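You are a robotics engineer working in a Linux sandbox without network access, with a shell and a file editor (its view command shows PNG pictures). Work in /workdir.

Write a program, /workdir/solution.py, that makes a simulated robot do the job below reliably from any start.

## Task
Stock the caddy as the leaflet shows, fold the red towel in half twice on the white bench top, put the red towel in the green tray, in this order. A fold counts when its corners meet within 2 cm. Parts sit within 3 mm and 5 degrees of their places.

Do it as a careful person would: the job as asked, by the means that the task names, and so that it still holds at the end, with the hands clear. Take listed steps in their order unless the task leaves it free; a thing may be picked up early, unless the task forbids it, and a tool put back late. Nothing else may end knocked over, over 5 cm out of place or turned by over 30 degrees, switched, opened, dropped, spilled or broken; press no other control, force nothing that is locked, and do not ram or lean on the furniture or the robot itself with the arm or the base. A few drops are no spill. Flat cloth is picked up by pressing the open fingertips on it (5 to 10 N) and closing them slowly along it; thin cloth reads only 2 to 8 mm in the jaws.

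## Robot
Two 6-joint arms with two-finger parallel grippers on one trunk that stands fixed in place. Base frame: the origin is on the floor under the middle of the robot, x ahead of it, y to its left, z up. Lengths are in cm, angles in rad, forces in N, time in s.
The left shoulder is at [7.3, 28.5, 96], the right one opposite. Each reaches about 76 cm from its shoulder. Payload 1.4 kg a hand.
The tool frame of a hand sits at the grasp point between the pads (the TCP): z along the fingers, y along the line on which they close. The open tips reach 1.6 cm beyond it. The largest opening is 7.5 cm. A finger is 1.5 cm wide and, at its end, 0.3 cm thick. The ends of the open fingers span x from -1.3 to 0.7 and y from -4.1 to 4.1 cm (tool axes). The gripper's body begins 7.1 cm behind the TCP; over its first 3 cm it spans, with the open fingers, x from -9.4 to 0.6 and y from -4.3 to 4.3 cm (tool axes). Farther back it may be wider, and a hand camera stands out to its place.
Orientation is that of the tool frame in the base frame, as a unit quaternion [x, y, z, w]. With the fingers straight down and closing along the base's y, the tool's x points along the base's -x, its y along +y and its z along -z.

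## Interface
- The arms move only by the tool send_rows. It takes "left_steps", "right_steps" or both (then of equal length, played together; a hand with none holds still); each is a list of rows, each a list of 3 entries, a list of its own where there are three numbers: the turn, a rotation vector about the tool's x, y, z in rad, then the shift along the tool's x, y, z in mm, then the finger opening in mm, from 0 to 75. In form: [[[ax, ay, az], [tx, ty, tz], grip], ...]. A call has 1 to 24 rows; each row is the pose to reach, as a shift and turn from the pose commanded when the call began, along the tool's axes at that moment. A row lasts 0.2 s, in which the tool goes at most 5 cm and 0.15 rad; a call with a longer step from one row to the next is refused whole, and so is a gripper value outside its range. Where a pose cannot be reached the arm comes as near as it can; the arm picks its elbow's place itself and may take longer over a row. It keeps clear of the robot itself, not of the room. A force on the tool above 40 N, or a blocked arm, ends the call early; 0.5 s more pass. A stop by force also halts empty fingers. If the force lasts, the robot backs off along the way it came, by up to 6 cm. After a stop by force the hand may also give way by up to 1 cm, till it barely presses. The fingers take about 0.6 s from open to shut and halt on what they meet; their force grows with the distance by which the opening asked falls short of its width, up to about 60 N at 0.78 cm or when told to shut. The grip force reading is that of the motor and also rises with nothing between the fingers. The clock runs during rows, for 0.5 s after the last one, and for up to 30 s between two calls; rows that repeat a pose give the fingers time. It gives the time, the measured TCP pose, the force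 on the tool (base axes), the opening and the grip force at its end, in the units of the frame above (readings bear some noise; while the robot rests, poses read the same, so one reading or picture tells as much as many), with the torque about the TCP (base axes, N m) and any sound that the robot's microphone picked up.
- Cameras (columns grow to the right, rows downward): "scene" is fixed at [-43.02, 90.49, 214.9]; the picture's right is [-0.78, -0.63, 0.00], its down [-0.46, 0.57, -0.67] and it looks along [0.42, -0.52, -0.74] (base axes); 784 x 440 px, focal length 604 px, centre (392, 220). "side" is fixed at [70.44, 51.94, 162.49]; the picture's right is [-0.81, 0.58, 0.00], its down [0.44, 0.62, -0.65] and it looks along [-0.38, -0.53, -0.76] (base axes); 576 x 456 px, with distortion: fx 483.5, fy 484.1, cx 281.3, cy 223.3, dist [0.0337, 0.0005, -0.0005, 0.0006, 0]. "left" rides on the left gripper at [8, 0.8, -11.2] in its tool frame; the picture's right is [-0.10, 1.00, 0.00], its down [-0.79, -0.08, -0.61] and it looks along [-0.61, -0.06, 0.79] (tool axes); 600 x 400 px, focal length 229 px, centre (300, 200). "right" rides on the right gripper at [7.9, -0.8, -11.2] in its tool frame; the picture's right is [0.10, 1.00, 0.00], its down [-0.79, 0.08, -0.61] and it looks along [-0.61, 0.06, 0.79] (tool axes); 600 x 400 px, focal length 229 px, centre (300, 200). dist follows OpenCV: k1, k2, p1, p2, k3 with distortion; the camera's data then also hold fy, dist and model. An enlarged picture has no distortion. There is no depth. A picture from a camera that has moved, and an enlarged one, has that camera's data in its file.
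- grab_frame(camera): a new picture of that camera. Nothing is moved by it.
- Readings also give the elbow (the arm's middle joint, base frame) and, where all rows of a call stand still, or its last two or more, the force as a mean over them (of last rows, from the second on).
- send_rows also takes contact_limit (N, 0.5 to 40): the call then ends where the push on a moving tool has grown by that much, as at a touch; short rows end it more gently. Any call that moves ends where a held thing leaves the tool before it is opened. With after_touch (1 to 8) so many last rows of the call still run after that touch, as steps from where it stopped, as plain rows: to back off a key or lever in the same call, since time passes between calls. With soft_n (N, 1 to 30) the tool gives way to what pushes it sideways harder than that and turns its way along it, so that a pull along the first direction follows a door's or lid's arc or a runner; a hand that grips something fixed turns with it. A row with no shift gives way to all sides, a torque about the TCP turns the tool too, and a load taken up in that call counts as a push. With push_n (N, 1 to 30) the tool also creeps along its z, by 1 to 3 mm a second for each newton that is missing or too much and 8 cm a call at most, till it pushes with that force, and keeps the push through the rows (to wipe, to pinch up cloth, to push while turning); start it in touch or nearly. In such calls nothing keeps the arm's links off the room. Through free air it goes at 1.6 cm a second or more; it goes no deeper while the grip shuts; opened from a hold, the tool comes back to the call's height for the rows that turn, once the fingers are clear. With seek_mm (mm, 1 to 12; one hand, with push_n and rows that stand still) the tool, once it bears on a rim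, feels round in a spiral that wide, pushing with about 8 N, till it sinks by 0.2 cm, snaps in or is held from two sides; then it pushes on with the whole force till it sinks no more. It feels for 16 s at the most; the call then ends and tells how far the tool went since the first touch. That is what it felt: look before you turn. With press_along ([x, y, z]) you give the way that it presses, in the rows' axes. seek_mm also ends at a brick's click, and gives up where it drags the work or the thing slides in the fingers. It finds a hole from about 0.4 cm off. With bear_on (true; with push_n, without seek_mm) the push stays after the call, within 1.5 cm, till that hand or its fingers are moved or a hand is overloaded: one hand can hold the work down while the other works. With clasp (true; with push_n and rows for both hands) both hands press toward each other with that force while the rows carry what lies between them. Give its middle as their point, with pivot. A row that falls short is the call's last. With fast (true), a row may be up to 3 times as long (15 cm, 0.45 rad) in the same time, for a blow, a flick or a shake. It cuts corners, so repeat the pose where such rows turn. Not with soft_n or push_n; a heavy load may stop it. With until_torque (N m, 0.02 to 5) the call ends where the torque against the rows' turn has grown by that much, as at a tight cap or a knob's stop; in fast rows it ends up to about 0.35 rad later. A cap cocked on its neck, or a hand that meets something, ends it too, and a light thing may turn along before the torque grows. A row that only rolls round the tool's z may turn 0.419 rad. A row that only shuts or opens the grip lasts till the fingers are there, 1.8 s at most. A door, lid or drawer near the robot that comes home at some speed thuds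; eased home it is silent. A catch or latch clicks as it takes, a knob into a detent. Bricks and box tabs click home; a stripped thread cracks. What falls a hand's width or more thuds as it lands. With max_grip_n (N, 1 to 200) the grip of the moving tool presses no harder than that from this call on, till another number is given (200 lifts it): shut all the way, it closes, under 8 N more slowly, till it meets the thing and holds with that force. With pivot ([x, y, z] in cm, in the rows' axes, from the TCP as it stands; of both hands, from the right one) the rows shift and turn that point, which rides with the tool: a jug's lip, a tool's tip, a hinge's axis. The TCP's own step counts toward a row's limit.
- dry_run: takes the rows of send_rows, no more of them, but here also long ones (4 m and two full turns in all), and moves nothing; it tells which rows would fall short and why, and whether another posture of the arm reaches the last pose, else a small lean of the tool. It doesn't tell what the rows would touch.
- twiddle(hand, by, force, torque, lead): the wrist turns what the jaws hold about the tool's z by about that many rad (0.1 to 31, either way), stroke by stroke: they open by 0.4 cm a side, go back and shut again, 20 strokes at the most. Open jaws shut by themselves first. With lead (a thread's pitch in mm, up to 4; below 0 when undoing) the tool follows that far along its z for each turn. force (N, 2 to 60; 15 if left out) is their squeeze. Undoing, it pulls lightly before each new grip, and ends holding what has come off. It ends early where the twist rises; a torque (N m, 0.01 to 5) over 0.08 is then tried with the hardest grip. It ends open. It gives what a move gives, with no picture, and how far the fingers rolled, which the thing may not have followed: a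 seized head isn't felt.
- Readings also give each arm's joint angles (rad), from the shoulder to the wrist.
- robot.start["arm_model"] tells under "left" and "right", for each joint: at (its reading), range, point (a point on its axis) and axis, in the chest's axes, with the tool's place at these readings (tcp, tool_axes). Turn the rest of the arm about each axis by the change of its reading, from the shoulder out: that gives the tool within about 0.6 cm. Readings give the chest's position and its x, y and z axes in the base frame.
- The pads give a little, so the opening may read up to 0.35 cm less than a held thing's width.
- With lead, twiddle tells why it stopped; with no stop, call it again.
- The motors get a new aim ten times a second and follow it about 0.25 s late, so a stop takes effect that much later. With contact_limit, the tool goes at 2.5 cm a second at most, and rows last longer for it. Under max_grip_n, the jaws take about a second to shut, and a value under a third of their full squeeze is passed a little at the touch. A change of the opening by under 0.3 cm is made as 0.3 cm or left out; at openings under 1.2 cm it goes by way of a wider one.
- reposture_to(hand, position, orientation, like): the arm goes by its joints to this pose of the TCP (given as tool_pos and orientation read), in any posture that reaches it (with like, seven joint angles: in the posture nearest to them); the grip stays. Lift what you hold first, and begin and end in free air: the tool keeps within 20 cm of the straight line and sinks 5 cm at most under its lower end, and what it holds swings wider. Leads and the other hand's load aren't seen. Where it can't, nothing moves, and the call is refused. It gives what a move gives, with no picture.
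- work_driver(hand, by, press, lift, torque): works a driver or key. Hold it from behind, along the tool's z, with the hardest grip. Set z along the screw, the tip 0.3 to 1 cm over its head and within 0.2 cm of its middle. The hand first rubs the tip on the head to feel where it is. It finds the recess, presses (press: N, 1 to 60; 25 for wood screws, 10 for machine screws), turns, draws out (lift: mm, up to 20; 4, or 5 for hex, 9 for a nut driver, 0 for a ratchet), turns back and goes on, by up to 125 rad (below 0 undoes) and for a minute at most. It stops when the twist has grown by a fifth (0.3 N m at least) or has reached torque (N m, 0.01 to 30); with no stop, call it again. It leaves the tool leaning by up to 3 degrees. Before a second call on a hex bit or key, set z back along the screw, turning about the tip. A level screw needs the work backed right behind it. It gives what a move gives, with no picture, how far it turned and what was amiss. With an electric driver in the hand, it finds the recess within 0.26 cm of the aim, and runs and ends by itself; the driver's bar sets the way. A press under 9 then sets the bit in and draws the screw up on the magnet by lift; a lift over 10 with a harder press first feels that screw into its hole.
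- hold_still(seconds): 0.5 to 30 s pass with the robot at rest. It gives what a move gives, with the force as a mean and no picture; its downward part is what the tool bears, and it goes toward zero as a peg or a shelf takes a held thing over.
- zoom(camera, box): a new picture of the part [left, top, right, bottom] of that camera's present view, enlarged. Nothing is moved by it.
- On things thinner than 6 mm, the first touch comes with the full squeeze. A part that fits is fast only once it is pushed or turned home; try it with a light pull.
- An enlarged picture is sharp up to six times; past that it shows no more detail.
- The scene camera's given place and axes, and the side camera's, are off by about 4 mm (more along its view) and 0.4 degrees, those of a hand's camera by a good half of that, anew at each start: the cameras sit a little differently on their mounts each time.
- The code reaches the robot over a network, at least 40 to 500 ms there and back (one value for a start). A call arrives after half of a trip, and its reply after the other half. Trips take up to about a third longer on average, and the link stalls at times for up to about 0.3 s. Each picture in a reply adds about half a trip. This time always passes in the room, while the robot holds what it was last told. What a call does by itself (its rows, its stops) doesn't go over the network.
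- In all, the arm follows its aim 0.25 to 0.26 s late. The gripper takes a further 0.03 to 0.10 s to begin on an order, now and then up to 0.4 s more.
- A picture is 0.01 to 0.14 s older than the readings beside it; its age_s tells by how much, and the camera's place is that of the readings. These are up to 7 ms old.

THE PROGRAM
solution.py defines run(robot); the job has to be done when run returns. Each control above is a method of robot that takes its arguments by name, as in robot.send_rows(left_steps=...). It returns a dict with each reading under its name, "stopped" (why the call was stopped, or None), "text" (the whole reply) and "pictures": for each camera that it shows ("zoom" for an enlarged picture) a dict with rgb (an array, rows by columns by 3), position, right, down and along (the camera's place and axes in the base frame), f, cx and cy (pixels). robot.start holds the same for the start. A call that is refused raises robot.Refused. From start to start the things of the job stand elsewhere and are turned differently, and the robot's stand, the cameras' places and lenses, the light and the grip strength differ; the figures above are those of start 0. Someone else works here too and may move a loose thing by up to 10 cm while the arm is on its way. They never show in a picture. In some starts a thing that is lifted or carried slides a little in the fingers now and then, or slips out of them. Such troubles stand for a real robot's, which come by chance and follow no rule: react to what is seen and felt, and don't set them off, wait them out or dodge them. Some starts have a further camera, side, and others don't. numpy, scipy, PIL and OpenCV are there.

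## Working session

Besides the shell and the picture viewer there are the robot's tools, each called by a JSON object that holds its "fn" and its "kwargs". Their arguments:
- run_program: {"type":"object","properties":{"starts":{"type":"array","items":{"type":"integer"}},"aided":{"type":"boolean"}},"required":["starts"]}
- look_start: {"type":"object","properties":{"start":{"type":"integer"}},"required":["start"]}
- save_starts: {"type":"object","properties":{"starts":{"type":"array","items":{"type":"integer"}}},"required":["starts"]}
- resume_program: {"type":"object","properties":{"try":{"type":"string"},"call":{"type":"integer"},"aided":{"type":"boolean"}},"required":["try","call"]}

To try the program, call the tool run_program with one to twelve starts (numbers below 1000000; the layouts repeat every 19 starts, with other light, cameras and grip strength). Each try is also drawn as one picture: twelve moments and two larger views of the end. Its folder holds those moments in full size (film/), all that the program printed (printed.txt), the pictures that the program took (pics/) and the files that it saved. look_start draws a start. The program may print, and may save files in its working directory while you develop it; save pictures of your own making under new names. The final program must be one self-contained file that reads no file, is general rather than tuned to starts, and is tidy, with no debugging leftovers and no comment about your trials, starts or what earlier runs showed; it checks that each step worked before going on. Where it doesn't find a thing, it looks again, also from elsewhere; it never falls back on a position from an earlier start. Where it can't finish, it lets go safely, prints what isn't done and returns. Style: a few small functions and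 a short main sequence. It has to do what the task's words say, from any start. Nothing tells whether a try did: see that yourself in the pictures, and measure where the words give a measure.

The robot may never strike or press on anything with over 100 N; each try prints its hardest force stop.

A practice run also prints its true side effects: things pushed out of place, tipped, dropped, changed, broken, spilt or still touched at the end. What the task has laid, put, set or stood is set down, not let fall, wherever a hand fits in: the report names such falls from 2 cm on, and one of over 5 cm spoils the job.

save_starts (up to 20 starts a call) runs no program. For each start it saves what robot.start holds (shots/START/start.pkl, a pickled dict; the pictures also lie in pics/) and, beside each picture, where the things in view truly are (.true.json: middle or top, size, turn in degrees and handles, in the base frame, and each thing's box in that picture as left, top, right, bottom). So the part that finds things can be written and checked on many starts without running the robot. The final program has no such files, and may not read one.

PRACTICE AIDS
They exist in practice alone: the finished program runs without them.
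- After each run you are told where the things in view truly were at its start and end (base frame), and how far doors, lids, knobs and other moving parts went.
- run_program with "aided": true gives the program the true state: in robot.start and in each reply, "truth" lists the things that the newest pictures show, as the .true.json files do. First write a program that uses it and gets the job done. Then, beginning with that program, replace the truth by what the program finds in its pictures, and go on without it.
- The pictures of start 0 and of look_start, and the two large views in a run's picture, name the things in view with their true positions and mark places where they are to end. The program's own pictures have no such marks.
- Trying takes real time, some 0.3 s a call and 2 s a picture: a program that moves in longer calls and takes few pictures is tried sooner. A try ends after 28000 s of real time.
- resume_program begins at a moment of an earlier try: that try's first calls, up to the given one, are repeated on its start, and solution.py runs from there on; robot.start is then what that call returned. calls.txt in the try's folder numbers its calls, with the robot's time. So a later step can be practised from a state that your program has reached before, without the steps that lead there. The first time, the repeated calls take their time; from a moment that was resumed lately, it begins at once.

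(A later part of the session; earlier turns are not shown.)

{"fn": "run_program", "kwargs": {"starts": [13,14,4,2,18,0,9,7,12,3], "aided": true}}

```text
start 13: the program ran to its end; ended at 201 s after 113 calls; force stops 0; side effects: none; picture: runs/005_start13/film.png
truly, at the start (base frame, cm): signal horn middle [28.4, -21.9, 80.2], turned 80.0 degrees; sun lotion bottle middle [40.6, -50.0, 80.0], turned 112.0 degrees; sting spray can middle [23.3, -49.1, 79.4], turned 105.0 degrees; lesson wax block middle [32.1, -54.2, 76.7], turned -138.0 degrees; lesson wax block middle [33.5, -30.5, 76.7], turned -112.0 degrees; face zinc stick middle [34.5, -19.9, 77.5], turned -171.0 degrees; face zinc stick middle [34.4, -43.9, 77.5], turned -170.0 degrees; face zinc stick middle [49.9, -11.2, 77.5], turned 149.0 degrees; face zinc stick middle [33.0, -13.4, 77.5], turned -106.0 degrees; red towel middle [43.4, 8.2, 75.9], its own corners [[35.5, 17.6, 74.3], [48.5, 12.0, 74.4], [56.2, 0.2, 77.5], [28.7, -2.1, 74.3]], 37% lying open; white bench top top [56.6, 7.0, 74.0], turned -90.0 degrees; green tray top [39.6, 43.0, 74.4], turned -90.0 degrees; lesson caddy middle [48.1, -30.5, 75.5], turned -90.0 degrees; leaflet middle [75.2, -34.3, 87.3], turned -96.0 degrees
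truly, at the end (base frame, cm): signal horn middle [28.4, -21.9, 80.2], turned 80.0 degrees; sun lotion bottle middle [40.6, -50.0, 80.0], turned 112.0 degrees; sting spray can middle [23.3, -49.1, 79.4], turned 105.0 degrees; lesson wax block middle [32.1, -54.2, 76.7], turned -138.0 degrees; lesson wax block middle [33.5, -30.5, 76.7], turned -112.0 degrees; face zinc stick middle [34.5, -19.9, 77.5], turned -171.0 degrees; face zinc stick middle [34.4, -43.9, 77.5], turned -170.0 degrees; face zinc stick middle [49.9, -11.2, 77.5], turned 149.0 degrees; face zinc stick middle [33.0, -13.4, 77.5], turned -106.0 degrees; red towel middle [35.3, 45.0, 76.4], its own corners [[35.8, 53.5, 79.1], [35.5, 53.6, 75.6], [31.1, 49.9, 74.7], [40.4, 41.5, 74.7]], 24% lying open; white bench top top [56.6, 7.0, 74.0], turned -90.0 degrees; green tray top [39.4, 44.3, 74.4], turned -90.0 degrees; green tray middle [39.4, 44.3, 76.0], turned -90.0 degrees; lesson caddy middle [48.1, -30.5, 75.5], turned -90.0 degrees
t 75.23 [74.68 74.7 ] [0.96 0.49 0.47] 0.74
[164 479 p43] lift3 w 0.7 7.48 [[37.0, 31.7, 74.5], [39.0, 28.5, 74.8], [22.2, 13.9, 74.3], [42.5, 15.8, 75.4]] 0.3 81.5
[168 499 p45] fold2 held w 0.66 7.48 [[40.7, 20.3, 79.1], [37.9, 18.5, 78.1], [20.0, 14.6, 74.3], [39.6, 10.8, 74.6]] 0.24 82.1
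[174 528 p48] fold2 w 7.45 7.48 [[41.3, 22.9, 74.3], [38.9, 20.6, 76.1], [19.3, 14.8, 74.3], [38.6, 10.7, 74.8]] 0.27 82.9
[183 561 p48] STOP stopped in row 4 (left hand): the held thing left the tool; the commanded pose is now the measured one
[183 561 p48]   pinch left 75.13 [75.35 75.04] [ 0.75 -1.96  1.89] 3.32
[186 589 p51] lift4 w 1.99 7.48 [[47.0, 27.3, 91.9], [46.8, 23.6, 94.7], [38.5, 25.7, 80.3], [42.2, 21.8, 79.8]] 0.12 99.2
[194 634 p52] tray held w 1.96 7.48 [[35.8, 46.2, 77.9], [37.5, 42.1, 78.8], [28.2, 52.1, 74.7], [40.4, 42.9, 75.0]] 0.17 82.8
[200 670 p55] end w 7.5 7.48 [[34.9, 53.5, 79.1], [34.6, 53.6, 75.6], [30.2, 49.9, 74.7], [39.5, 41.5, 74.7]] 0.24 80.4
tray [38.6  42.98]

start 14: the program ran to its end; ended at 193 s after 114 calls; force stops 0; side effects: none; picture: runs/005_start14/film.png
truly, at the start (base frame, cm): signal horn middle [43.3, -12.6, 80.2], turned -166.0 degrees; sun lotion bottle middle [63.1, -47.1, 80.0], turned -152.0 degrees; sting spray can middle [32.6, -24.3, 79.4], turned -164.0 degrees; lesson wax block middle [37.0, -44.2, 76.7], turned 133.0 degrees; lesson wax block middle [43.4, -34.7, 76.7], turned -57.0 degrees; face zinc stick middle [39.0, -52.4, 77.5], turned 159.0 degrees; face zinc stick middle [43.8, -57.8, 77.5], turned -163.0 degrees; face zinc stick middle [36.6, -15.2, 77.5], turned 141.0 degrees; face zinc stick middle [38.9, -26.7, 77.5], turned -63.0 degrees; red towel middle [49.7, 10.8, 75.9], its own corners [[39.4, 17.3, 74.3], [53.8, 15.2, 74.3], [64.1, 7.6, 76.7], [38.7, -1.4, 74.3]], 34% lying open; white bench top top [66.6, 7.0, 74.0], turned -90.0 degrees; green tray top [49.6, 43.0, 74.4], turned -90.0 degrees
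truly, at the end (base frame, cm): signal horn middle [44.4, -13.5, 80.2], turned 171.0 degrees; sun lotion bottle middle [63.1, -47.1, 80.0], turned -152.0 degrees; sting spray can middle [32.6, -24.3, 79.4], turned -164.0 degrees; lesson wax block middle [37.0, -44.2, 76.7], turned 133.0 degrees; lesson wax block middle [43.4, -34.7, 76.7], turned -57.0 degrees; face zinc stick middle [39.0, -52.4, 77.5], turned 159.0 degrees; face zinc stick middle [43.8, -57.8, 77.5], turned -163.0 degrees; face zinc stick middle [36.6, -15.2, 77.5], turned 141.0 degrees; face zinc stick middle [38.9, -26.7, 77.5], turned -63.0 degrees; red towel middle [51.5, 42.9, 76.5], its own corners [[40.6, 32.8, 75.0], [50.1, 32.8, 77.2], [43.1, 41.3, 75.1], [59.5, 40.8, 74.7]], 27% lying open; white bench top top [66.6, 7.0, 74.0], turned -90.0 degrees; green tray top [49.6, 43.0, 74.4], turned -90.0 degrees; green tray middle [49.6, 43.0, 76.0], turned -90.0 degrees; lesson caddy middle [58.1, -30.5, 75.5], turned -90.0 degrees
ld1 w 7.48 7.5 [[30.6, 30.5, 74.3], [32.5, 23.3, 75.9], [33.1, -2.5, 74.7], [35.4, -7.5, 74.3]] 0.42 77.8
[148 472 p41]   pinch left 74.33 [74.34 74.35] [ 0.43 -0.8   0.36] 0.86
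[148 482 p43] lift3 w 0.83 7.5 [[30.9, 32.0, 74.9], [32.5, 25.0, 78.0], [32.3, 1.0, 74.7], [34.1, -4.5, 74.3]] 0.38 79.6
[156 518 p45] fold2 held w 0.85 7.5 [[32.9, 4.2, 77.9], [35.2, -1.5, 78.1], [32.2, 0.1, 74.6], [34.3, -5.1, 74.3]] 0.21 79.8
[163 544 p48] fold2 w 7.49 7.5 [[29.7, 2.0, 76.6], [39.1, -9.7, 75.1], [32.0, 0.9, 74.3], [34.1, -4.4, 74.3]] 0.23 79.8
[174 588 p48]   pinch left 75.61 [75.55 75.78] [-0.61  1.18  1.71] 1.03
[177 623 p51] lift4 w 0.98 7.5 [[29.5, 4.2, 88.9], [39.1, 0.1, 87.3], [33.3, 4.1, 85.4], [45.9, -2.5, 74.3]] 0.14 96.1
[186 669 p52] tray held w 0.98 7.5 [[40.4, 34.1, 76.7], [49.6, 32.9, 76.8], [43.2, 41.3, 75.2], [59.2, 40.9, 74.7]] 0.22 82.2
[193 691 p55] end w 7.5 7.5 [[40.5, 32.8, 75.0], [50.0, 32.8, 77.2], [43.0, 41.3, 75.1], [59.4, 40.8, 74.7]] 0.27 80.6
tray [49.34 42.93]

start 4: the program ran to its end; ended at 176 s after 113 calls; force stops 0; side effects: none; picture: runs/005_start4/film.png
truly, at the start (base frame, cm): signal horn middle [37.5, -29.0, 80.2], turned -42.0 degrees; sun lotion bottle middle [36.4, -40.8, 80.0], turned -85.0 degrees; sting spray can middle [29.6, -12.5, 79.4], turned 164.0 degrees; lesson wax block middle [28.7, -48.3, 76.7], turned -90.0 degrees; lesson wax block middle [37.2, -52.1, 76.7], turned -45.0 degrees; face zinc stick middle [29.3, -36.3, 77.5], turned -22.0 degrees; face zinc stick middle [34.3, -62.0, 77.5], turned -163.0 degrees; face zinc stick middle [34.5, -21.0, 77.5], turned 174.0 degrees; face zinc stick middle [30.7, -29.6, 77.5], turned 35.0 degrees; red towel middle [44.9, 2.6, 76.0], its own corners [[33.6, 6.7, 74.3], [48.0, 7.5, 74.3], [59.5, 2.5, 76.8], [36.6, -12.5, 74.3]], 35% lying open; white bench top top [61.6, 2.0, 74.0], turned -90.0 degrees;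 green tray top [44.6, 38.0, 74.4], turned -90.0 degrees; lesson caddy middle [53.1, -35.5, 75.5], turned -90.0 degrees
truly, at the end (base frame, cm): signal horn middle [37.5, -29.0, 80.2], turned -42.0 degrees; sun lotion bottle middle [36.4, -40.8, 80.0], turned -85.0 degrees; sting spray can middle [29.6, -12.5, 79.4], turned 164.0 degrees; lesson wax block middle [28.7, -48.3, 76.7], turned -90.0 degrees; lesson wax block middle [37.2, -52.1, 76.7], turned -45.0 degrees; face zinc stick middle [29.3, -36.3, 77.5], turned -22.0 degrees; face zinc stick middle [34.3, -62.0, 77.5], turned -163.0 degrees; face zinc stick middle [34.5, -21.0, 77.5], turned 174.0 degrees; face zinc stick middle [30.7, -29.6, 77.5], turned 35.0 degrees; red towel middle [42.9, 37.9, 76.6], its own corners [[38.1, 41.8, 78.2], [36.3, 32.3, 79.2], [47.8, 42.8, 74.7], [53.2, 46.1, 74.9]], 22% lying open; white bench top top [61.6, 2.0, 74.0], turned -90.0 degrees; green tray top [44.6, 38.0, 74.4], turned -90.0 degrees; green tray middle [44.6, 38.0, 76.0], turned -90.0 degrees; lesson caddy middle [53.1, -35.5, 75.5], turned -90.0 degrees
ld1 w 7.5 7.47 [[28.5, 18.0, 74.3], [28.7, 20.5, 75.3], [23.2, 1.2, 74.5], [52.6, 3.0, 74.4]] 0.45 79.7
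[133 409 p41]   pinch left 75.75 [75.71 75.79] [ 0.26 -0.07  1.74] 1.2
[134 417 p43] lift3 w 1.2 7.47 [[29.1, 18.8, 74.3], [30.0, 21.8, 75.6], [23.0, 1.5, 74.5], [52.6, 3.1, 74.4]] 0.45 79.1
[137 438 p45] fold2 held w 1.17 7.47 [[34.7, 13.5, 75.2], [38.5, 8.9, 78.7], [23.7, 0.5, 74.6], [53.0, 2.7, 74.4]] 0.31 79.3
[148 483 p48] fold2 w 7.5 7.47 [[34.4, 13.3, 74.7], [36.5, 7.2, 79.3], [23.8, 0.3, 74.6], [53.0, 2.7, 74.4]] 0.31 80.6
[159 519 p48]   pinch left 75.42 [75.54 75.41] [ 1.46 -1.28  1.64] 1.7
[162 546 p51] lift4 w 1.59 7.47 [[37.2, 20.2, 91.8], [40.2, 16.1, 94.7], [33.6, 14.5, 76.9], [41.6, 16.3, 74.3]] 0.13 94.7
[170 595 p52] tray held w 1.54 7.47 [[39.5, 40.6, 78.1], [39.8, 35.0, 79.6], [48.3, 43.2, 74.7], [52.8, 46.1, 74.7]] 0.19 80.2
[176 625 p55] end w 7.5 7.47 [[37.7, 41.9, 78.2], [35.9, 32.4, 79.2], [47.4, 42.9, 74.7], [52.8, 46.2, 74.9]] 0.22 80.2
tray [44.28 38.1 ]

start 2: the program ran to its end; ended at 221 s after 113 calls; force stops 0; side effects: none; picture: runs/005_start2/film.png
truly, at the start (base frame, cm): signal horn middle [48.0, -41.0, 80.2], turned -2.0 degrees; sun lotion bottle middle [49.1, -34.8, 80.0], turned -102.0 degrees; sting spray can middle [47.1, -13.6, 79.4], turned 85.0 degrees; lesson wax block middle [39.2, -48.1, 76.7], turned -73.0 degrees; lesson wax block middle [39.2, -31.9, 76.7], turned -6.0 degrees; face zinc stick middle [62.1, -49.0, 77.5], turned -98.0 degrees; face zinc stick middle [55.6, -39.8, 77.5], turned -78.0 degrees; face zinc stick middle [45.9, -5.2, 77.5], turned 143.0 degrees; face zinc stick middle [49.4, -23.3, 77.5], turned 12.0 degrees; red towel middle [55.2, 14.5, 75.9], its own corners [[46.8, 23.9, 74.3], [59.9, 18.4, 74.3], [68.4, 6.9, 76.8], [41.1, 3.7, 74.3]], 37% lying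 open; white bench top top [71.6, 12.0, 74.0], turned -90.0 degrees; green tray top [54.6, 48.0, 74.4], turned -90.0 degrees
truly, at the end (base frame, cm): signal horn middle [48.0, -41.0, 80.2], turned -2.0 degrees; sun lotion bottle middle [49.1, -34.8, 80.0], turned -102.0 degrees; sting spray can middle [47.1, -13.6, 79.4], turned 85.0 degrees; lesson wax block middle [39.2, -48.1, 76.7], turned -73.0 degrees; lesson wax block middle [39.2, -31.9, 76.7], turned -6.0 degrees; face zinc stick middle [62.1, -49.0, 77.5], turned -98.0 degrees; face zinc stick middle [55.6, -39.8, 77.5], turned -78.0 degrees; face zinc stick middle [45.9, -5.2, 77.5], turned 143.0 degrees; face zinc stick middle [49.4, -23.3, 77.5], turned 12.0 degrees; red towel middle [51.4, 46.8, 77.5], its own corners [[48.5, 51.5, 74.7], [47.6, 55.0, 76.8], [50.4, 45.1, 74.7], [53.2, 47.1, 74.7]], 15% lying open; white bench top top [71.6, 12.0, 74.0], turned -90.0 degrees; green tray top [54.6, 48.0, 74.4], turned -90.0 degrees; green tray middle [54.6, 48.0, 76.0], turned -90.0 degrees
 7.5 7.48 [[47.6, 30.0, 74.9], [46.4, 33.2, 74.3], [50.3, 10.5, 74.9], [48.4, 7.9, 74.3]] 0.26 80.9
[166 522 p41]   pinch left 75.93 [75.7  75.64] [ 1.39 -0.36  1.7 ] 1.56
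[168 539 p43] lift3 w 1.54 7.48 [[48.0, 29.1, 75.1], [47.5, 33.2, 76.1], [50.9, 11.9, 74.9], [49.0, 9.2, 74.3]] 0.23 81.3
[174 584 p45] fold2 held w 1.47 7.48 [[48.6, 14.6, 75.4], [48.8, 18.2, 77.3], [54.0, 3.6, 74.9], [53.3, 0.6, 74.3]] 0.15 82.2
[183 623 p48] fold2 w 7.5 7.48 [[47.7, 14.1, 74.3], [48.2, 19.0, 74.5], [53.7, 2.1, 74.9], [52.9, -0.8, 74.3]] 0.2 82.0
[199 678 p48]   pinch left 76.02 [76.46 75.9 ] [0.14 0.33 2.17] 1.32
[202 705 p51] lift4 w 1.25 7.48 [[48.1, 17.7, 74.3], [49.1, 20.1, 79.2], [51.8, 11.5, 79.1], [53.3, 12.1, 74.3]] 0.12 93.4
[213 755 p52] tray held w 1.25 7.48 [[48.4, 51.5, 74.7], [47.8, 55.0, 77.0], [50.8, 45.5, 74.6], [53.5, 47.6, 74.5]] 0.14 81.5
[219 783 p55] end w 7.46 7.48 [[48.5, 51.4, 74.7], [47.6, 54.9, 76.8], [50.4, 45.0, 74.7], [53.2, 47.0, 74.7]] 0.15 82.2
tray [54.48 47.87]

start 18: the program ran to its end; ended at 181 s after 116 calls; force stops 0; side effects: none; picture: runs/005_start18/film.png
truly, at the start (base frame, cm): signal horn middle [35.5, -13.9, 80.2], turned 36.0 degrees; sun lotion bottle middle [28.3, -29.0, 80.0], turned -43.0 degrees; sting spray can middle [19.9, -27.5, 79.4], turned 101.0 degrees; lesson wax block middle [21.9, -47.6, 76.7], turned -13.0 degrees; lesson wax block middle [39.0, -49.3, 76.7], turned -134.0 degrees; face zinc stick middle [25.2, -20.4, 77.5], turned 116.0 degrees; face zinc stick middle [23.0, -56.3, 77.5], turned -60.0 degrees; face zinc stick middle [28.0, -41.5, 77.5], turned 35.0 degrees; face zinc stick middle [21.7, -15.3, 77.5], turned 23.0 degrees; red towel middle [34.1, 9.0, 75.9], its own corners [[22.1, 9.0, 74.3], [36.6, 13.9, 74.3], [48.4, 10.4, 76.9], [27.1, -5.3, 74.3]], 34% lying open; white bench top top [51.6, 7.0, 74.0], turned -90.0 degrees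; green tray top [34.6, 43.0, 74.4], turned -90.0 degrees; lesson caddy middle [43.1, -30.5, 75.5], turned -90.0 degrees
truly, at the end (base frame, cm): signal horn middle [40.7, -17.0, 77.2], turned -50.0 degrees; sun lotion bottle middle [23.5, -26.0, 76.2], turned -6.0 degrees; sting spray can middle [19.4, -26.9, 79.4], turned 107.0 degrees; lesson wax block middle [21.9, -47.6, 76.7], turned -13.0 degrees; lesson wax block middle [39.0, -49.3, 76.7], turned -134.0 degrees; face zinc stick middle [25.4, -16.0, 75.3], turned -174.0 degrees; face zinc stick middle [23.0, -56.3, 77.5], turned -60.0 degrees; face zinc stick middle [25.6, -41.9, 75.3], turned 122.0 degrees; face zinc stick middle [21.7, -15.3, 77.5], turned 23.0 degrees; red towel middle [34.2, 41.9, 76.5], its own corners [[41.7, 51.9, 74.7], [30.0, 44.4, 74.7], [24.6, 37.0, 74.7], [25.7, 39.8, 74.7]], 27% lying open; white bench top top [51.6, 7.0, 74.0], turned -90.0 degrees; green tray top [34.5, 42.8, 74.4], turned -90.0 degrees; green tray middle [34.5, 42.8, 76.0], turned -90.0 degrees; lesson caddy middle [43.1, -30.5, 75.5], turned -90.0 degrees
ft 74.88 [74.81 74.8 ] [0.93 0.04 1.06] 3.15
[138 406 p44] lift3 w 0.8 7.45 [[34.7, 31.4, 76.0], [32.9, 17.7, 74.3], [28.9, 18.7, 74.3], [30.4, 27.5, 74.3]] 0.23 81.4
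[142 428 p46] fold2 held w 0.8 7.45 [[36.4, 30.8, 75.7], [30.8, 12.3, 74.3], [26.3, 12.7, 74.3], [28.3, 20.9, 74.3]] 0.25 80.5
[150 450 p49] fold2 w 7.5 7.45 [[36.5, 31.1, 75.7], [30.7, 12.3, 74.3], [26.2, 12.7, 74.3], [28.2, 20.9, 74.3]] 0.26 80.4
[160 483 p49] STOP stopped in row 4 (left hand): the held thing left the tool; the commanded pose is now the measured one
[160 483 p49]   pinch left 75.23 [75.23 75.14] [ 0.25 -0.72  1.2 ] 3.3
[164 509 p52] lift4 w 1.55 7.45 [[47.5, 28.7, 75.7], [38.0, 21.4, 80.0], [33.2, 21.5, 87.4], [36.6, 22.6, 90.9]] 0.13 97.8
[173 558 p53] tray held w 1.52 7.45 [[42.0, 51.8, 74.7], [30.4, 44.3, 74.7], [24.9, 36.8, 74.7], [26.6, 39.4, 74.7]] 0.26 80.1
[179 590 p56] end w 7.47 7.45 [[42.0, 51.8, 74.7], [30.3, 44.3, 74.7], [24.9, 36.9, 74.7], [26.0, 39.7, 74.7]] 0.27 80.5
tray [34.88 42.92]

start 0: the program ran to its end; ended at 411 s after 297 calls; force stops 2, the hardest at 44 N; side effects: none; picture: runs/005_start0/film.png
truly, at the start (base frame, cm): signal horn middle [30.0, -32.8, 80.2], turned 179.0 degrees; sun lotion bottle middle [25.6, -50.3, 80.0], turned -160.0 degrees; sting spray can middle [26.9, -41.4, 79.4], turned -7.0 degrees; lesson wax block middle [27.7, -61.5, 76.7], turned -65.0 degrees; lesson wax block middle [34.0, -41.8, 76.7], turned 98.0 degrees; face zinc stick middle [46.4, -61.5, 77.5], turned 45.0 degrees; face zinc stick middle [42.3, -55.6, 77.5], turned -101.0 degrees; face zinc stick middle [32.7, -23.3, 77.5], turned 30.0 degrees; face zinc stick middle [28.1, -11.9, 77.5], turned -30.0 degrees; red towel middle [45.8, -2.7, 75.9], its own corners [[34.5, 2.8, 74.3], [49.3, 1.8, 74.3], [60.0, -5.6, 77.5], [35.0, -15.9, 74.3]], 35% lying open; white bench top top [56.6, -3.0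, 74.0], turned -90.0 degrees; green tray top [39.6, 33.0, 74.4], turned -90.0 degrees; green tray middle [39.6, 33.0, 76.0], turned -90.0 degrees; lesson caddy middle [48.1, -40.5, 75.5], turned -90.0 degrees
truly, at the end (base frame, cm): signal horn middle [25.4, -45.4, 82.0], turned -95.0 degrees; sun lotion bottle middle [28.2, -51.4, 84.6], turned -87.0 degrees; sting spray can middle [31.1, -56.8, 86.9], turned 67.0 degrees; lesson wax block middle [27.8, -61.8, 76.8], turned -65.0 degrees; lesson wax block middle [34.1, -42.0, 76.7], turned 98.0 degrees; face zinc stick middle [42.6, -32.1, 77.5], turned 120.0 degrees; face zinc stick middle [42.2, -38.0, 77.5], turned -129.0 degrees; face zinc stick middle [42.0, -43.1, 77.5], turned -40.0 degrees; face zinc stick middle [42.2, -48.5, 77.5], turned -100.0 degrees; red towel middle [45.8, -2.7, 75.9], its own corners [[34.5, 2.8, 74.3], [49.3, 1.8, 74.3], [60.0, -5.6, 77.5], [35.0, -15.9, 74.3]], 35% lying open; white bench top top [56.6, -3.0, 74.0], turned -90.0 degrees; green tray top [39.6, 33.0, 74.4], turned -90.0 degrees; leaflet middle [72.3, -30.8, 87.3], turned -93.0 degrees; green tray middle [39.6, 33.0, 76.0], turned -90.0 degrees; lesson caddy middle [23.9, -56.1, 79.8], turned -63.0 degrees
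7]   settle [-0.08  0.04 -0.17] [0.15 0.06 0.16]
[378 624 p57]   settle [ 0.08 -0.03  0.07] [0.15 0.05 0.16]
[379 626 p57]   settle [ 0.    0.02 -0.04] [0.19 0.17 0.09]
[379 627 p58]   hover true miss (array([ 0.  , -0.2 ,  0.25]), (-39.0, 1)) F [0.4, 0.7, 1.1]
[381 630 p58]   down [-0.07 -0.05 -1.85] [-0.1  -0.2  -1.65] F [0.6, 0.5, 1.5]
[385 635 p59]   placed (array([-0.1 , -0.2 , -3.05]), (-39.0, 0))
[393 649 p61] pink gripped 2.47 22.5 (array([ 47.46, -61.37,  74.05]), 135.0, 0) [ 47.46 -61.27  74.  ]
[401 664 p62]   settle [ 0.1   0.09 -0.16] [-0.09 -0.51 -0.16]
[402 666 p62]   settle [-0.05 -0.14 -0.08] [-0.28 -0.21  0.02]
[404 668 p62]   settle [-0.11  0.06 -0.14] [-0.29 -0.23  0.02]
[405 671 p62]   settle [ 0.11 -0.06  0.18] [-0.16 -0.29 -0.15]
[405 672 p63]   hover true miss (array([0.1 , 0.5 , 0.25]), (210.0, 0)) F [0.7, 0.9, 1.5]
[407 675 p63]   down [-0.07 -0.1  -1.94] [ 0.2   0.3  -1.55] F [-0.3, 0.3, 1.8]
[411 681 p64]   placed (array([ 0.3 ,  0.3 , -3.05]), (210.0, 0))

start 9: the program ran to its end; ended at 451 s after 310 calls; force stops 1, the hardest at 40 N; side effects: kit zinc blue on the floor; picture: runs/005_start9/film.png
truly, at the start (base frame, cm): signal horn middle [38.7, -54.1, 80.2], turned -73.0 degrees; sun lotion bottle middle [44.3, -31.6, 80.0], turned -82.0 degrees; sting spray can middle [50.0, -12.8, 79.4], turned 165.0 degrees; lesson wax block middle [41.9, -38.0, 76.7], turned 168.0 degrees; lesson wax block middle [31.9, -51.6, 76.7], turned 93.0 degrees; face zinc stick middle [36.2, -12.0, 77.5], turned -86.0 degrees; face zinc stick middle [34.7, -39.4, 77.5], turned 97.0 degrees; face zinc stick middle [35.2, -21.0, 77.5], turned -105.0 degrees; face zinc stick middle [44.3, -44.9, 77.5], turned 17.0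 degrees; red towel middle [56.5, 1.9, 75.9], its own corners [[45.3, 7.5, 74.3], [59.9, 6.4, 74.3], [71.1, -0.8, 76.7], [46.1, -11.1, 74.9]], 34% lying open; white bench top top [66.6, 7.0, 74.0], turned -90.0 degrees; green tray top [49.6, 43.0, 74.4], turned -90.0 degrees
truly, at the end (base frame, cm): signal horn middle [45.2, 4.0, 81.6], turned -66.0 degrees; sun lotion bottle middle [72.8, -30.4, 76.3], turned -91.0 degrees; sting spray can middle [49.2, -9.5, 81.5], turned 151.0 degrees; lesson wax block middle [39.7, -0.2, 79.9], turned 105.0 degrees; lesson wax block middle [42.8, -10.4, 80.7], turned 109.0 degrees; face zinc stick middle [32.7, -8.6, 75.3], turned 71.0 degrees; face zinc stick middle [52.9, -27.5, 77.5], turned 141.0 degrees; face zinc stick middle [16.2, -22.2, 1.3], turned -90.0 degrees; face zinc stick middle [39.6, -40.7, 75.3], turned 20.0 degrees; red towel middle [56.6, 2.1, 76.0], its own corners [[47.2, 10.0, 74.3], [59.9, 6.4, 74.3], [71.2, -1.7, 76.4], [51.0, -6.3, 78.3]], 31% lying open; white bench top top [66.6, 7.0, 74.0], turned -90.0 degrees; green tray top [49.6, 43.0, 74.4], turned -90.0 degrees; lesson caddy middle [40.9, -4.9, 77.2], turned -73.0 degrees; green tray middle [49.6, 43.0, 76.0], turned -90.0 degrees; leaflet middle [91.0, -30.2, 87.3], turned -93.0 degrees
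   placed (array([-12.69,  -7.51,  -5.25]), (110.0, 90))
[413 768 p58] green gripped 2.49 22.2 (array([ 34.96, -39.51,  74.05]), 187.0, 0) [ 34.96 -39.61  74.  ]
[420 782 p59]   settle [ 0.23 -0.19  1.06] [ 0.25  0.11 -0.28]
[422 784 p59]   settle [-0.01 -0.    0.25] [ 0.29  0.   -0.29]
[422 786 p60]   hover true miss (array([-0.  ,  0.2 , -0.15]), (250.0, 0)) F [2.4, 0.0, 2.8]
[424 789 p60]   down [ 0.21 -0.08 -1.97] [ 0.2   0.1  -1.85] F [0.8, 0.8, 0.5]
[428 795 p61]   placed (array([ 0.6 ,  0.3 , -3.05]), (231.0, 0))
[431 800 p62] MOVED pink (array([ 32.43, -10.51,  71.75]), -15.0, 90)
[439 818 p63] pink gripped 0.0 7.7 (array([33.03, -8.81, 71.75]), 161.0, 89) [ 32.43 -10.51  74.  ]
[445 837 p64]   settle [ 0.02 -0.01  1.04] [-0.03  0.34 -0.17]
[445 838 p65]   hover true miss (array([ 0.6 , -5.1 , -3.75]), (231.0, 0)) F [-2.6, 1.0, 0.8]
[447 840 p65]   down [-0.    0.05 -2.73] [ 0.6  -5.1  -3.05] F [0.3, -0.9, 1.1]
[451 845 p66]   placed (array([ 0.6 , -5.1 , -3.05]), (231.0, 0))

start 7: the program ran to its end; ended at 405 s after 222 calls; force stops 0; side effects: none; picture: runs/005_start7/film.png
truly, at the start (base frame, cm): signal horn middle [27.5, -32.1, 80.2], turned -82.0 degrees; sun lotion bottle middle [25.0, -56.0, 80.0], turned 168.0 degrees; sting spray can middle [32.9, -12.7, 79.4], turned 54.0 degrees; lesson wax block middle [43.5, -47.1, 76.7], turned 180.0 degrees; lesson wax block middle [29.0, -45.0, 76.7], turned -90.0 degrees; face zinc stick middle [38.2, -56.7, 77.5], turned -64.0 degrees; face zinc stick middle [42.7, -10.5, 77.5], turned 8.0 degrees; face zinc stick middle [32.9, -36.7, 77.5], turned -6.0 degrees; face zinc stick middle [34.0, -31.5, 77.5], turned -72.0 degrees; red towel middle [37.6, 8.1, 75.9],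 its own corners [[25.4, 10.2, 74.3], [39.5, 13.5, 74.3], [51.8, 11.1, 76.9], [32.7, -7.9, 74.3]], 35% lying open; white bench top top [56.6, 7.0, 74.0], turned -90.0 degrees; green tray top [39.6, 43.0, 74.4], turned -90.0 degrees; lesson caddy middle [48.1, -30.5, 75.5], turned -90.0 degrees
truly, at the end (base frame, cm): signal horn middle [34.6, -33.2, 77.3], turned -102.0 degrees; sun lotion bottle middle [50.4, -29.4, 79.2], turned -86.0 degrees; sting spray can middle [54.2, -37.6, 80.2], turned 10.0 degrees; lesson wax block middle [47.9, -24.3, 80.1], turned 90.0 degrees; lesson wax block middle [47.9, -35.9, 78.5], turned -90.0 degrees; face zinc stick middle [42.2, -22.5, 78.3], turned 70.0 degrees; face zinc stick middle [42.2, -27.8, 78.3], turned 19.0 degrees; face zinc stick middle [33.5, -40.5, 75.3], turned 10.0 degrees; face zinc stick middle [43.1, -38.7, 78.3], turned -99.0 degrees; red towel middle [37.6, 8.1, 75.9], its own corners [[25.4, 10.2, 74.3], [39.5, 13.5, 74.3], [51.8, 11.1, 76.9], [32.7, -7.9, 74.3]], 35% lying open; white bench top top [56.6, 7.0, 74.0], turned -90.0 degrees; green tray top [39.6, 43.0, 74.4], turned -90.0 degrees; lesson caddy middle [48.1, -30.6, 75.5], turned -90.0 degrees; green tray middle [39.6, 43.0, 76.0], turned -90.0 degrees; leaflet middle [79.8, -25.3, 87.3], turned -84.0 degrees
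tle [-0.12 -0.03 -0.02] [-0.51  0.17 -0.16]
[361 690 p57]   settle [ 0.05 -0.07  0.08] [-0.35  0.1  -0.08]
[363 692 p57]   settle [-0.03  0.05 -0.18] [-0.49  0.18 -0.01]
[363 694 p58]   hover true miss (array([0.2 , 0.2 , 0.55]), (109.0, 0)) F [1.2, 0.8, 1.2]
[366 698 p58]   down [-0.27 -0.15 -2.1 ] [-0.    0.   -1.75] F [0.2, 0.7, 1.6]
[370 707 p59]   placed (array([-0.1 ,  0.  , -2.25]), (109.0, 0))
[382 724 p61] pink gripped 2.47 21.3 (array([ 38.48, -56.84,  74.05]), 26.0, 0) [ 38.38 -56.84  74.  ]
[392 743 p62]   settle [ 0.03 -0.05 -0.07] [-0.12 -0.12 -0.18]
[394 747 p62]   settle [-0.19  0.06 -0.06] [-0.4  -0.11 -0.2 ]
[396 751 p62]   settle [ 0.12 -0.1   0.02] [-0.27 -0.07 -0.13]
[398 755 p62]   settle [-0.07  0.08 -0.04] [-0.37 -0.12 -0.1 ]
[398 756 p63]   hover true miss (array([ 0.2 , -0.  ,  0.35]), (160.0, 1)) F [-0.2, 0.9, 1.3]
[400 762 p63]   down [-0.19 -0.09 -2.01] [-0.1  -0.1  -1.65] F [0.8, 1.2, 0.9]
[404 769 p64]   placed (array([-0.1 , -0.1 , -2.25]), (160.0, 0))

start 12: the program ran to its end; ended at 216 s after 129 calls; force stops 0; side effects: kit wax grey is still touched; picture: runs/005_start12/film.png
truly, at the start (base frame, cm): signal horn middle [42.2, -22.7, 80.2], turned -140.0 degrees; sun lotion bottle middle [35.0, -12.1, 80.0], turned -17.0 degrees; sting spray can middle [42.6, -30.6, 79.4], turned -157.0 degrees; lesson wax block middle [45.6, -51.7, 76.7], turned 0.0 degrees; lesson wax block middle [40.3, -58.3, 76.7], turned -18.0 degrees; face zinc stick middle [35.9, -35.8, 77.5], turned -29.0 degrees; face zinc stick middle [35.3, -28.2, 77.5], turned 68.0 degrees; face zinc stick middle [50.8, -46.2, 77.5], turned 177.0 degrees; face zinc stick middle [37.1, -48.0, 77.5], turned -131.0 degrees; red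 towel middle [45.8, 10.5, 75.9], its own corners [[37.5, 19.6, 74.3], [50.9, 14.3, 74.5], [59.2, 3.1, 76.4], [32.0, -0.1, 74.3]], 37% lying open; white bench top top [66.6, 7.0, 74.0], turned -90.0 degrees; green tray top [49.6, 43.0, 74.4], turned -90.0 degrees; lesson caddy middle [58.1, -30.5, 75.5], turned -90.0 degrees
truly, at the end (base frame, cm): signal horn middle [63.3, -23.9, 81.0], turned 169.0 degrees; sun lotion bottle middle [70.5, -30.8, 77.5], turned -111.0 degrees; sting spray can middle [62.0, -37.9, 80.2], turned -121.0 degrees; lesson wax block middle [45.6, -51.7, 76.7], turned 0.0 degrees; lesson wax block middle [57.6, -35.3, 79.8], turned 80.0 degrees; face zinc stick middle [35.9, -35.8, 77.5], turned -29.0 degrees; face zinc stick middle [35.3, -28.2, 77.5], turned 68.0 degrees; face zinc stick middle [50.8, -46.2, 77.5], turned 177.0 degrees; face zinc stick middle [37.1, -48.0, 77.5], turned -131.0 degrees; red towel middle [45.8, 10.5, 75.9], its own corners [[37.5, 19.6, 74.3], [50.9, 14.3, 74.5], [59.2, 3.1, 76.4], [32.0, -0.1, 74.3]], 37% lying open; white bench top top [66.6, 7.0, 74.0], turned -90.0 degrees; green tray top [49.6, 43.0, 74.4], turned -90.0 degrees; lesson caddy middle [56.7, -30.4, 75.5], turned -95.0 degrees; leaflet middle [85.4, -32.6, 87.3], turned -102.0 degrees; green tray middle [49.6, 43.0, 76.0], turned -90.0 degrees
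, 1.6]
[185 347 p37] STOP stopped in row 2 (right hand): the force on the tool changed by as much as was asked; the commanded pose now lies on the row's line, as far along as the tool got
[185 347 p37]   down [0.42 0.22 0.69] [ 0.   -0.2   0.45] F [-6.7, 2.1, 1.5]
[203 380 p38]   seek [ 0.68  0.7  -0.1 ] (array([ 0.1 ,  0.1 , -0.15]), 13) t: 203.3 left_tool_pos: [25.36, 39.81, 102.36] left_orientation: [-0.206, 0.965, 0.012, 0.16] left_ft_force: [0.0, 0.4, -0.1] left_mean force: [-0.02, -0.05, 0.05] left_moment: [-0.01, -0.01, 0.01] left_width: 7.5 left_gripper_force: 0.0 left_joint angles: [-0.506, -0.316, 0.0, 1.909, 1.234, 1.501, 
[206 388 p39]   placed (array([1.5 , 0.31, 0.05]), (187.0, 5))
[213 404 p41] teal gripped 3.27 22.8 (array([ 45.31, -51.56,  73.95]), 90.0, 0) [ 45.31 -51.56  74.  ]
[216 410 p42] STOP stopped in row 5 (right hand): the held thing left the tool; the commanded pose is now the measured one
[216 410 p42] lost teal (array([ 57.26, -35.12,  77.05]), 170.0, 1)

start 3: the program ran to its end; ended at 339 s after 221 calls; force stops 1, the hardest at 40 N; side effects: none; picture: runs/005_start3/film.png
truly, at the start (base frame, cm): signal horn middle [55.0, -50.5, 80.2], turned 82.0 degrees; sun lotion bottle middle [29.5, -40.5, 80.0], turned -66.0 degrees; sting spray can middle [45.0, -17.4, 79.4], turned 161.0 degrees; lesson wax block middle [36.3, -56.0, 76.7], turned -13.0 degrees; lesson wax block middle [47.0, -56.2, 76.7], turned 26.0 degrees; face zinc stick middle [32.8, -22.7, 77.5], turned 66.0 degrees; face zinc stick middle [37.0, -50.9, 77.5], turned 178.0 degrees; face zinc stick middle [39.1, -26.4, 77.5], turned -71.0 degrees; face zinc stick middle [38.3, -15.5, 77.5], turned -157.0 degrees; red towel middle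 [41.6, 6.2, 75.9], its own corners [[29.4, 6.6, 74.3], [43.1, 11.7, 74.4], [54.7, 11.3, 77.2], [39.2, -10.8, 74.3]], 35% lying open; white bench top top [61.6, 2.0, 74.0], turned -90.0 degrees; green tray top [44.6, 38.0, 74.4], turned -90.0 degrees
truly, at the end (base frame, cm): signal horn middle [59.3, -28.6, 81.0], turned 146.0 degrees; sun lotion bottle middle [59.3, -35.6, 80.8], turned -66.0 degrees; sting spray can middle [59.2, -42.5, 80.2], turned 129.0 degrees; lesson wax block middle [53.1, -30.6, 77.5], turned -90.0 degrees; lesson wax block middle [52.9, -40.8, 78.5], turned -90.0 degrees; face zinc stick middle [47.2, -27.5, 78.3], turned 90.0 degrees; face zinc stick middle [47.3, -32.8, 78.3], turned -110.0 degrees; face zinc stick middle [47.3, -38.3, 78.3], turned -140.0 degrees; face zinc stick middle [37.3, -37.9, 75.3], turned 180.0 degrees; red towel middle [41.6, 6.2, 75.9], its own corners [[29.4, 6.6, 74.3], [43.1, 11.7, 74.4], [54.7, 11.3, 77.2], [39.2, -10.8, 74.3]], 35% lying open; white bench top top [61.6, 2.0, 74.0], turned -90.0 degrees; green tray top [44.6, 38.0, 74.4], turned -90.0 degrees; lesson caddy middle [53.2, -35.5, 75.5], turned -90.0 degrees; leaflet middle [78.6, -28.8, 87.3], turned -77.0 degrees; green tray middle [44.6, 38.0, 76.0], turned -90.0 degrees
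  settle [-0.02  0.11  0.04] [ 0.42 -0.85 -0.35]
[310 640 p59]   settle [-0.13 -0.11 -0.09] [ 0.5  -0.72 -0.26]
[312 642 p59]   settle [0.08 0.05 0.09] [ 0.42 -0.85 -0.35]
[312 643 p60]   hover true miss (array([-0.1 , -0.  ,  0.15]), (-20.0, 0)) F [6.2, 0.2, 0.9]
[314 647 p60]   down [-0.06 -0.06 -1.92] [ 0.    0.   -1.65] F [0.1, 1.0, 0.1]
[317 654 p61]   placed (array([ 0.  ,  0.  , -2.25]), (-20.0, 0))
[324 665 p63] pink gripped 2.48 22.6 (array([ 32.61, -22.61,  74.05]), 155.0, 0) [ 32.61 -22.71  74.  ]
[329 678 p64]   settle [ 0.45 -0.06 -0.01] [ 0.51 -0.69 -0.52]
[331 681 p64]   settle [-0.12 -0.03  0.07] [ 0.51 -0.57 -0.37]
[332 685 p64]   settle [ 0.12 -0.05  0.08] [ 0.69 -0.75 -0.4 ]
[334 687 p64]   settle [-0.1 -0.  -0.2] [ 0.48 -0.59 -0.51]
[334 688 p65]   hover true miss (array([0.1 , 0.1 , 0.35]), (180.0, 0)) F [-5.1, 1.3, 1.0]
[335 692 p65]   down [-0.13 -0.13 -1.91] [-0.1  -0.1  -1.75] F [1.3, 0.0, 0.0]
[339 697 p66]   placed (array([-0.1 , -0.1 , -2.25]), (180.0, 0))
```

```bash
cd /workdir/runs; sort -k2 -n /tmp/mem.log | tail -2; for s in 3 0; do echo == $s; grep -v settle 005_start$s/printed.txt | sed 's/array//g; s/stopped in row//; s/; the commanded.*//; s/t: [0-9.]* left_tool.*//' | cut -c1-190 | head -42; done
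```

```text
00:35:13 973 0.09
00:30:52 977 0.36
== 3
[27 63 p11] layout 3 off [-0.17  0.02  0.09] [ 0.09  0.22  0.29  0.24 -0.02 -2.45 -0.02 -0.03  0.02] [ 0.13  0.1   0.25 -0.01 -0.24  2.08  0.06 -0.07 -0.07]
[45 93 p17] spray gripped 3.44 21.4 (([ 44.81, -17.5 ,  74.05]), 251.0, 0) [ 44.81 -17.4   74.  ]
[56 119 p19]   hover true miss (([0.4 , 0.  , 0.25]), (220.0, 1)) F [-9.6, 3.6, -1.7]
[57 121 p19] STOP  2 (right hand): the force on the tool changed by as much as was asked
[57 121 p19]   down [-0.17  0.19  0.38] [0.1  0.   0.45] F [-0.7, -0.4, -1.9]
[76 159 p20]   seek [ 0.14 -0.24 -2.54] (([-0.1 , -0.1 , -2.15]), 1) 
[79 165 p21]   placed (([-0.1 , -0.  , -2.25]), (219.0, 0))
[88 179 p23] lotion gripped 4.44 22.1 (([ 28.94, -41.22,  74.  ]), 23.0, 0) [ 29.34 -40.52  74.  ]
[99 203 p25]   hover true miss (([-0.6,  0.2, -0.5]), (34.0, 19)) F [2.8, 1.3, -0.6]
[100 205 p25] STOP  3 (right hand): the force on the tool changed by as much as was asked
[100 205 p25]   down [-0.38  0.1  -0.36] [-0.4  0.1 -0.3] F [0.7, 0.0, -0.3]
[106 216 p26] STOP  3 (right hand): it sank and bears again, or is held from two sides
[106 216 p26]   seek [ 1.72 -0.24 -1.39] (([ 1.3, -0.1, -1.4]), 17) 
[109 222 p27]   placed (([ 1.2, -0.2, -1.3]), (34.0, 15))
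[116 234 p29] horn gripped 3.92 22.1 (([ 54.76, -50.68,  74.05]), 172.0, 1) [ 54.86 -50.48  74.  ]
[127 256 p31]   hover true miss (([-0.  ,  0.2 ,  0.15]), (240.0, 2)) F [-10.8, 0.3, -2.9]
[128 257 p31] STOP  2 (right hand): the force on the tool changed by as much as was asked
[128 257 p31]   down [-0.43 -0.    0.18] [-0.2   0.1   0.55] F [-2.0, 0.2, 0.2]
[148 294 p32]   seek [ 0.12  0.36 -2.85] (([-0.2 ,  0.2 , -2.15]), 2) 
[151 301 p33]   placed (([-0.1 , -0.1 , -2.15]), (236.0, 0))
[159 315 p35] grey gripped 2.16 22.9 (([ 46.46, -55.49,  74.05]), 115.0, 0) [ 46.86 -56.19  74.  ]
[172 338 p37]   hover true miss (([ 0.2 ,  0.3 , -0.05]), (0.0, 5)) F [-3.6, 0.7, -0.7]
[173 339 p37] STOP  1 (right hand): the force on the tool changed by as much as was asked
[173 339 p37]   down [-0.05 -0.02  0.37] [0.2  0.3  0.65] F [-0.2, -0.3, -0.2]
[182 361 p38] STOP  3 (right hand): it sank and bears again, or is held from two sides
[182 361 p38]   seek [-0.14 -0.49 -1.28] (([ 0.  , -0.3 , -1.05]), 17) 
[186 370 p39]   placed (([-0.2 , -0.2 , -1.25]), (0.0, 17))
[194 382 p41] teal gripped 2.16 22.3 (([ 36.16, -55.91,  74.05]), 77.0, 0) [ 36.16 -56.01  74.  ]
[202 401 p43]   hover true miss (([-0.2 , -0.1 ,  0.15]), (0.0, 1)) F [1.2, 0.2, 0.3]
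[203 403 p43] STOP  2 (right hand): the force on the tool changed by as much as was asked
[203 403 p43]   down [-0.07  0.05  0.29] [-0.2  -0.1   0.55] F [0.7, 0.1, -1.4]
[223 444 p44]   seek [ 0.05  0.42 -2.69] (([-0.1 , -0.1 , -2.15]), 2) 
[226 453 p45]   placed (([ 0.  , -0.1 , -2.25]), (0.0, 0))
[236 470 p47] yellow gripped 2.52 21.0 (([ 38.3 , -15.91,  74.05]), -67.0, 1) [ 38.1  -15.51  74.  ]
[248 497 p49]   hover true miss (([0.2 , 0.3 , 0.35]), (250.0, 3)) F [-2.8, 1.4, -0.5]
[250 501 p49] STOP  4 (right hand): the force on the tool changed by as much as was asked
[250 501 p49]   down [ 0.24 -0.14 -0.14] [0.3  0.1  0.05] F [-1.1, 0.5, 0.4]
[268 547 p50]   seek [ 0.69 -0.54 -0.42] (([ 0.3 , -0.1 , -0.05]), 10) 
[268 550 p50] STOP  1 (right hand): the force on the tool passed its limit at 40 N (the readings are from after the stop)
[271 557 p51]   placed (([-10.01,   5.69,  -5.25]), (270.0, 90))
[278 572 p53] blue gripped 2.48 22.1 (([ 38.82, -26.61,  74.05]), 19.0, 0) [ 38.92 -26.41  74.  ]
[289 601 p55]   hover true miss (([ 0.2 , -0.1 ,  0.25]), (-50.0, 0)) F [-1.2, 0.7, 0.9]
== 0
[31 60 p12] layout 0 off [1.02 0.23 0.11] [-0.14  0.28 -0.12 -1.7   2.12  0.04 -0.1  -0.13  0.07] [ 0.18 -0.34  0.01 -3.21  0.32 -3.29 -0.29  0.09 -0.12]
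[137 199 p18] spray gripped 3.42 22.8 (([ 27.82, -41.31,  74.05]), 83.0, 0) [ 27.92 -41.21  74.  ]
[147 220 p20]   hover true miss (([-0.1 , -0.  , -0.05]), (130.0, 1)) F [-6.6, 1.9, -0.2]
[148 222 p20] STOP  2 (right hand): the force on the tool changed by as much as was asked
[148 222 p20]   down [-0.26  0.02  0.45] [-0.3  -0.    0.35] F [-1.7, 0.5, -0.8]
[168 256 p21]   seek [ 0.75 -0.48 -2.38] (([-0.2 , -0.1 , -2.15]), 1) 
[169 258 p21] STOP  1 (right hand): the force on the tool passed its limit at 40 N (the readings are from after the stop)
[172 261 p22]   placed (([-0.1 , -0.1 , -2.25]), (132.0, 0))
[180 274 p24] lotion gripped 4.41 24.6 (([ 26.54, -50.21,  74.  ]), -70.0, 0) [ 26.64 -50.11  74.  ]
[192 298 p26]   hover true miss (([-0.1,  0.1, -0.5]), (-20.0, 2)) F [-0.2, 0.7, -1.0]
[194 304 p26] STOP  4 (right hand): the force on the tool changed by as much as was asked
[194 304 p26]   down [-0.25  0.05 -1.58] [-0.1 -0.  -1.6] F [0.3, 0.8, -1.3]
[197 310 p27]   placed (([-0.2, -0. , -2.2]), (-20.0, 0))
[206 327 p29] horn gripped 3.91 23.5 (([ 31.  , -32.7 ,  73.95]), 269.0, 0) [ 31.  -32.6  74. ]
[215 341 p31]   hover true miss (([-0.2 ,  0.2 , -0.05]), (-30.0, 1)) F [-3.0, 0.3, -0.4]
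[216 343 p31] STOP  2 (right hand): the force on the tool changed by as much as was asked
[216 343 p31]   down [-0.38  0.03  0.15] [-0.5   0.2   0.05] F [-0.4, 1.2, -1.2]
[236 379 p32]   seek [ 0.3   0.2  -2.18] (([-0.4 ,  0.1 , -2.15]), 3) 
[240 388 p33]   placed (([-0.1 , -0.1 , -2.15]), (-32.0, 0))
[251 406 p35] grey gripped 0.0 46.3 (([ 35.12, -41.79,  73.95]), 188.0, 0) [ 35.02 -41.59  74.  ]
[261 422 p37]   hover true miss (([-14.01,   3.47,  -3.75]), (188.0, 0)) F [-0.2, 0.2, 1.1]
[263 424 p37] STOP  3 (right hand): the force on the tool changed by as much as was asked
[263 424 p37]   down [-0.17  0.21 -0.2 ] [-14.01   3.47  -3.05] F [-0.7, -0.5, -0.7]
[276 446 p38]   seek [-0.14  0.15 -7.65] (([-14.01,   3.47,  -3.05]), 0) 
[284 461 p39]   placed (([-14.01,   3.47,  -3.05]), (188.0, 0))
[292 476 p41] STOP  3 (right hand): the force on the tool passed its limit at 44 N (the readings are from after the stop)
[293 478 p41] teal gripped 0.0 7.3 (([ 28.76, -61.51,  73.95]), 25.0, 0) [ 28.76 -61.31  74.  ]
[306 499 p43]   hover true miss (([-13.99,  -6.53,  -3.75]), (188.0, 0)) F [-4.0, 3.1, 1.2]
[308 502 p43] STOP  5 (right hand): the force on the tool changed by as much as was asked
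[308 502 p43]   down [ 0.01 -0.16 -1.66] [-13.99  -6.53  -3.05] F [7.1, -3.2, 0.6]
[312 508 p44]   placed (([-13.99,  -6.53,  -3.05]), (188.0, 0))
[321 522 p46] yellow gripped 2.47 20.8 (([ 29.06, -11.71,  74.05]), 60.0, 0) [ 29.06 -11.71  74.  ]
[329 542 p48]   hover true miss (([-0.1 ,  0.2 ,  0.45]), (-10.0, 0)) F [-0.5, 0.9, 0.2]
[331 544 p48]   down [-0.06  0.   -1.69] [-0.1   0.1  -1.55] F [0.6, -0.7, 0.0]
[334 551 p49]   placed (([-0.1 ,  0.1 , -3.05]), (-10.0, 0))
[343 563 p51] blue gripped 2.47 21.6 (([ 33.68, -23.2 ,  74.05]), 120.0, 0) [ 33.68 -23.1   74.  ]
[355 586 p53]   hover true miss (([-0.2 ,  0.1 , -0.05]), (51.0, 1)) F [0.2, 1.4, 1.4]
[357 589 p53]   down [-0.19 -0.   -2.  ] [-0.3   0.1  -1.95] F [-3.4, 1.5, 2.0]
[360 596 p54]   placed (([-0.3 ,  0.1 , -3.05]), (50.0, 0))
[368 607 p56] green gripped 2.47 23.2 (([ 43.25, -55.48,  74.05]), -11.0, 0) [ 43.35 -55.38  74.  ]
[379 627 p58]   hover true miss (([ 0.  , -0.2 ,  0.25]), (-39.0, 1)) F [0.4, 0.7, 1.1]
[381 630 p58]   down [-0.07 -0.05 -1.85] [-0.1  -0.2  -1.65] F [0.6, 0.5, 1.5]
```

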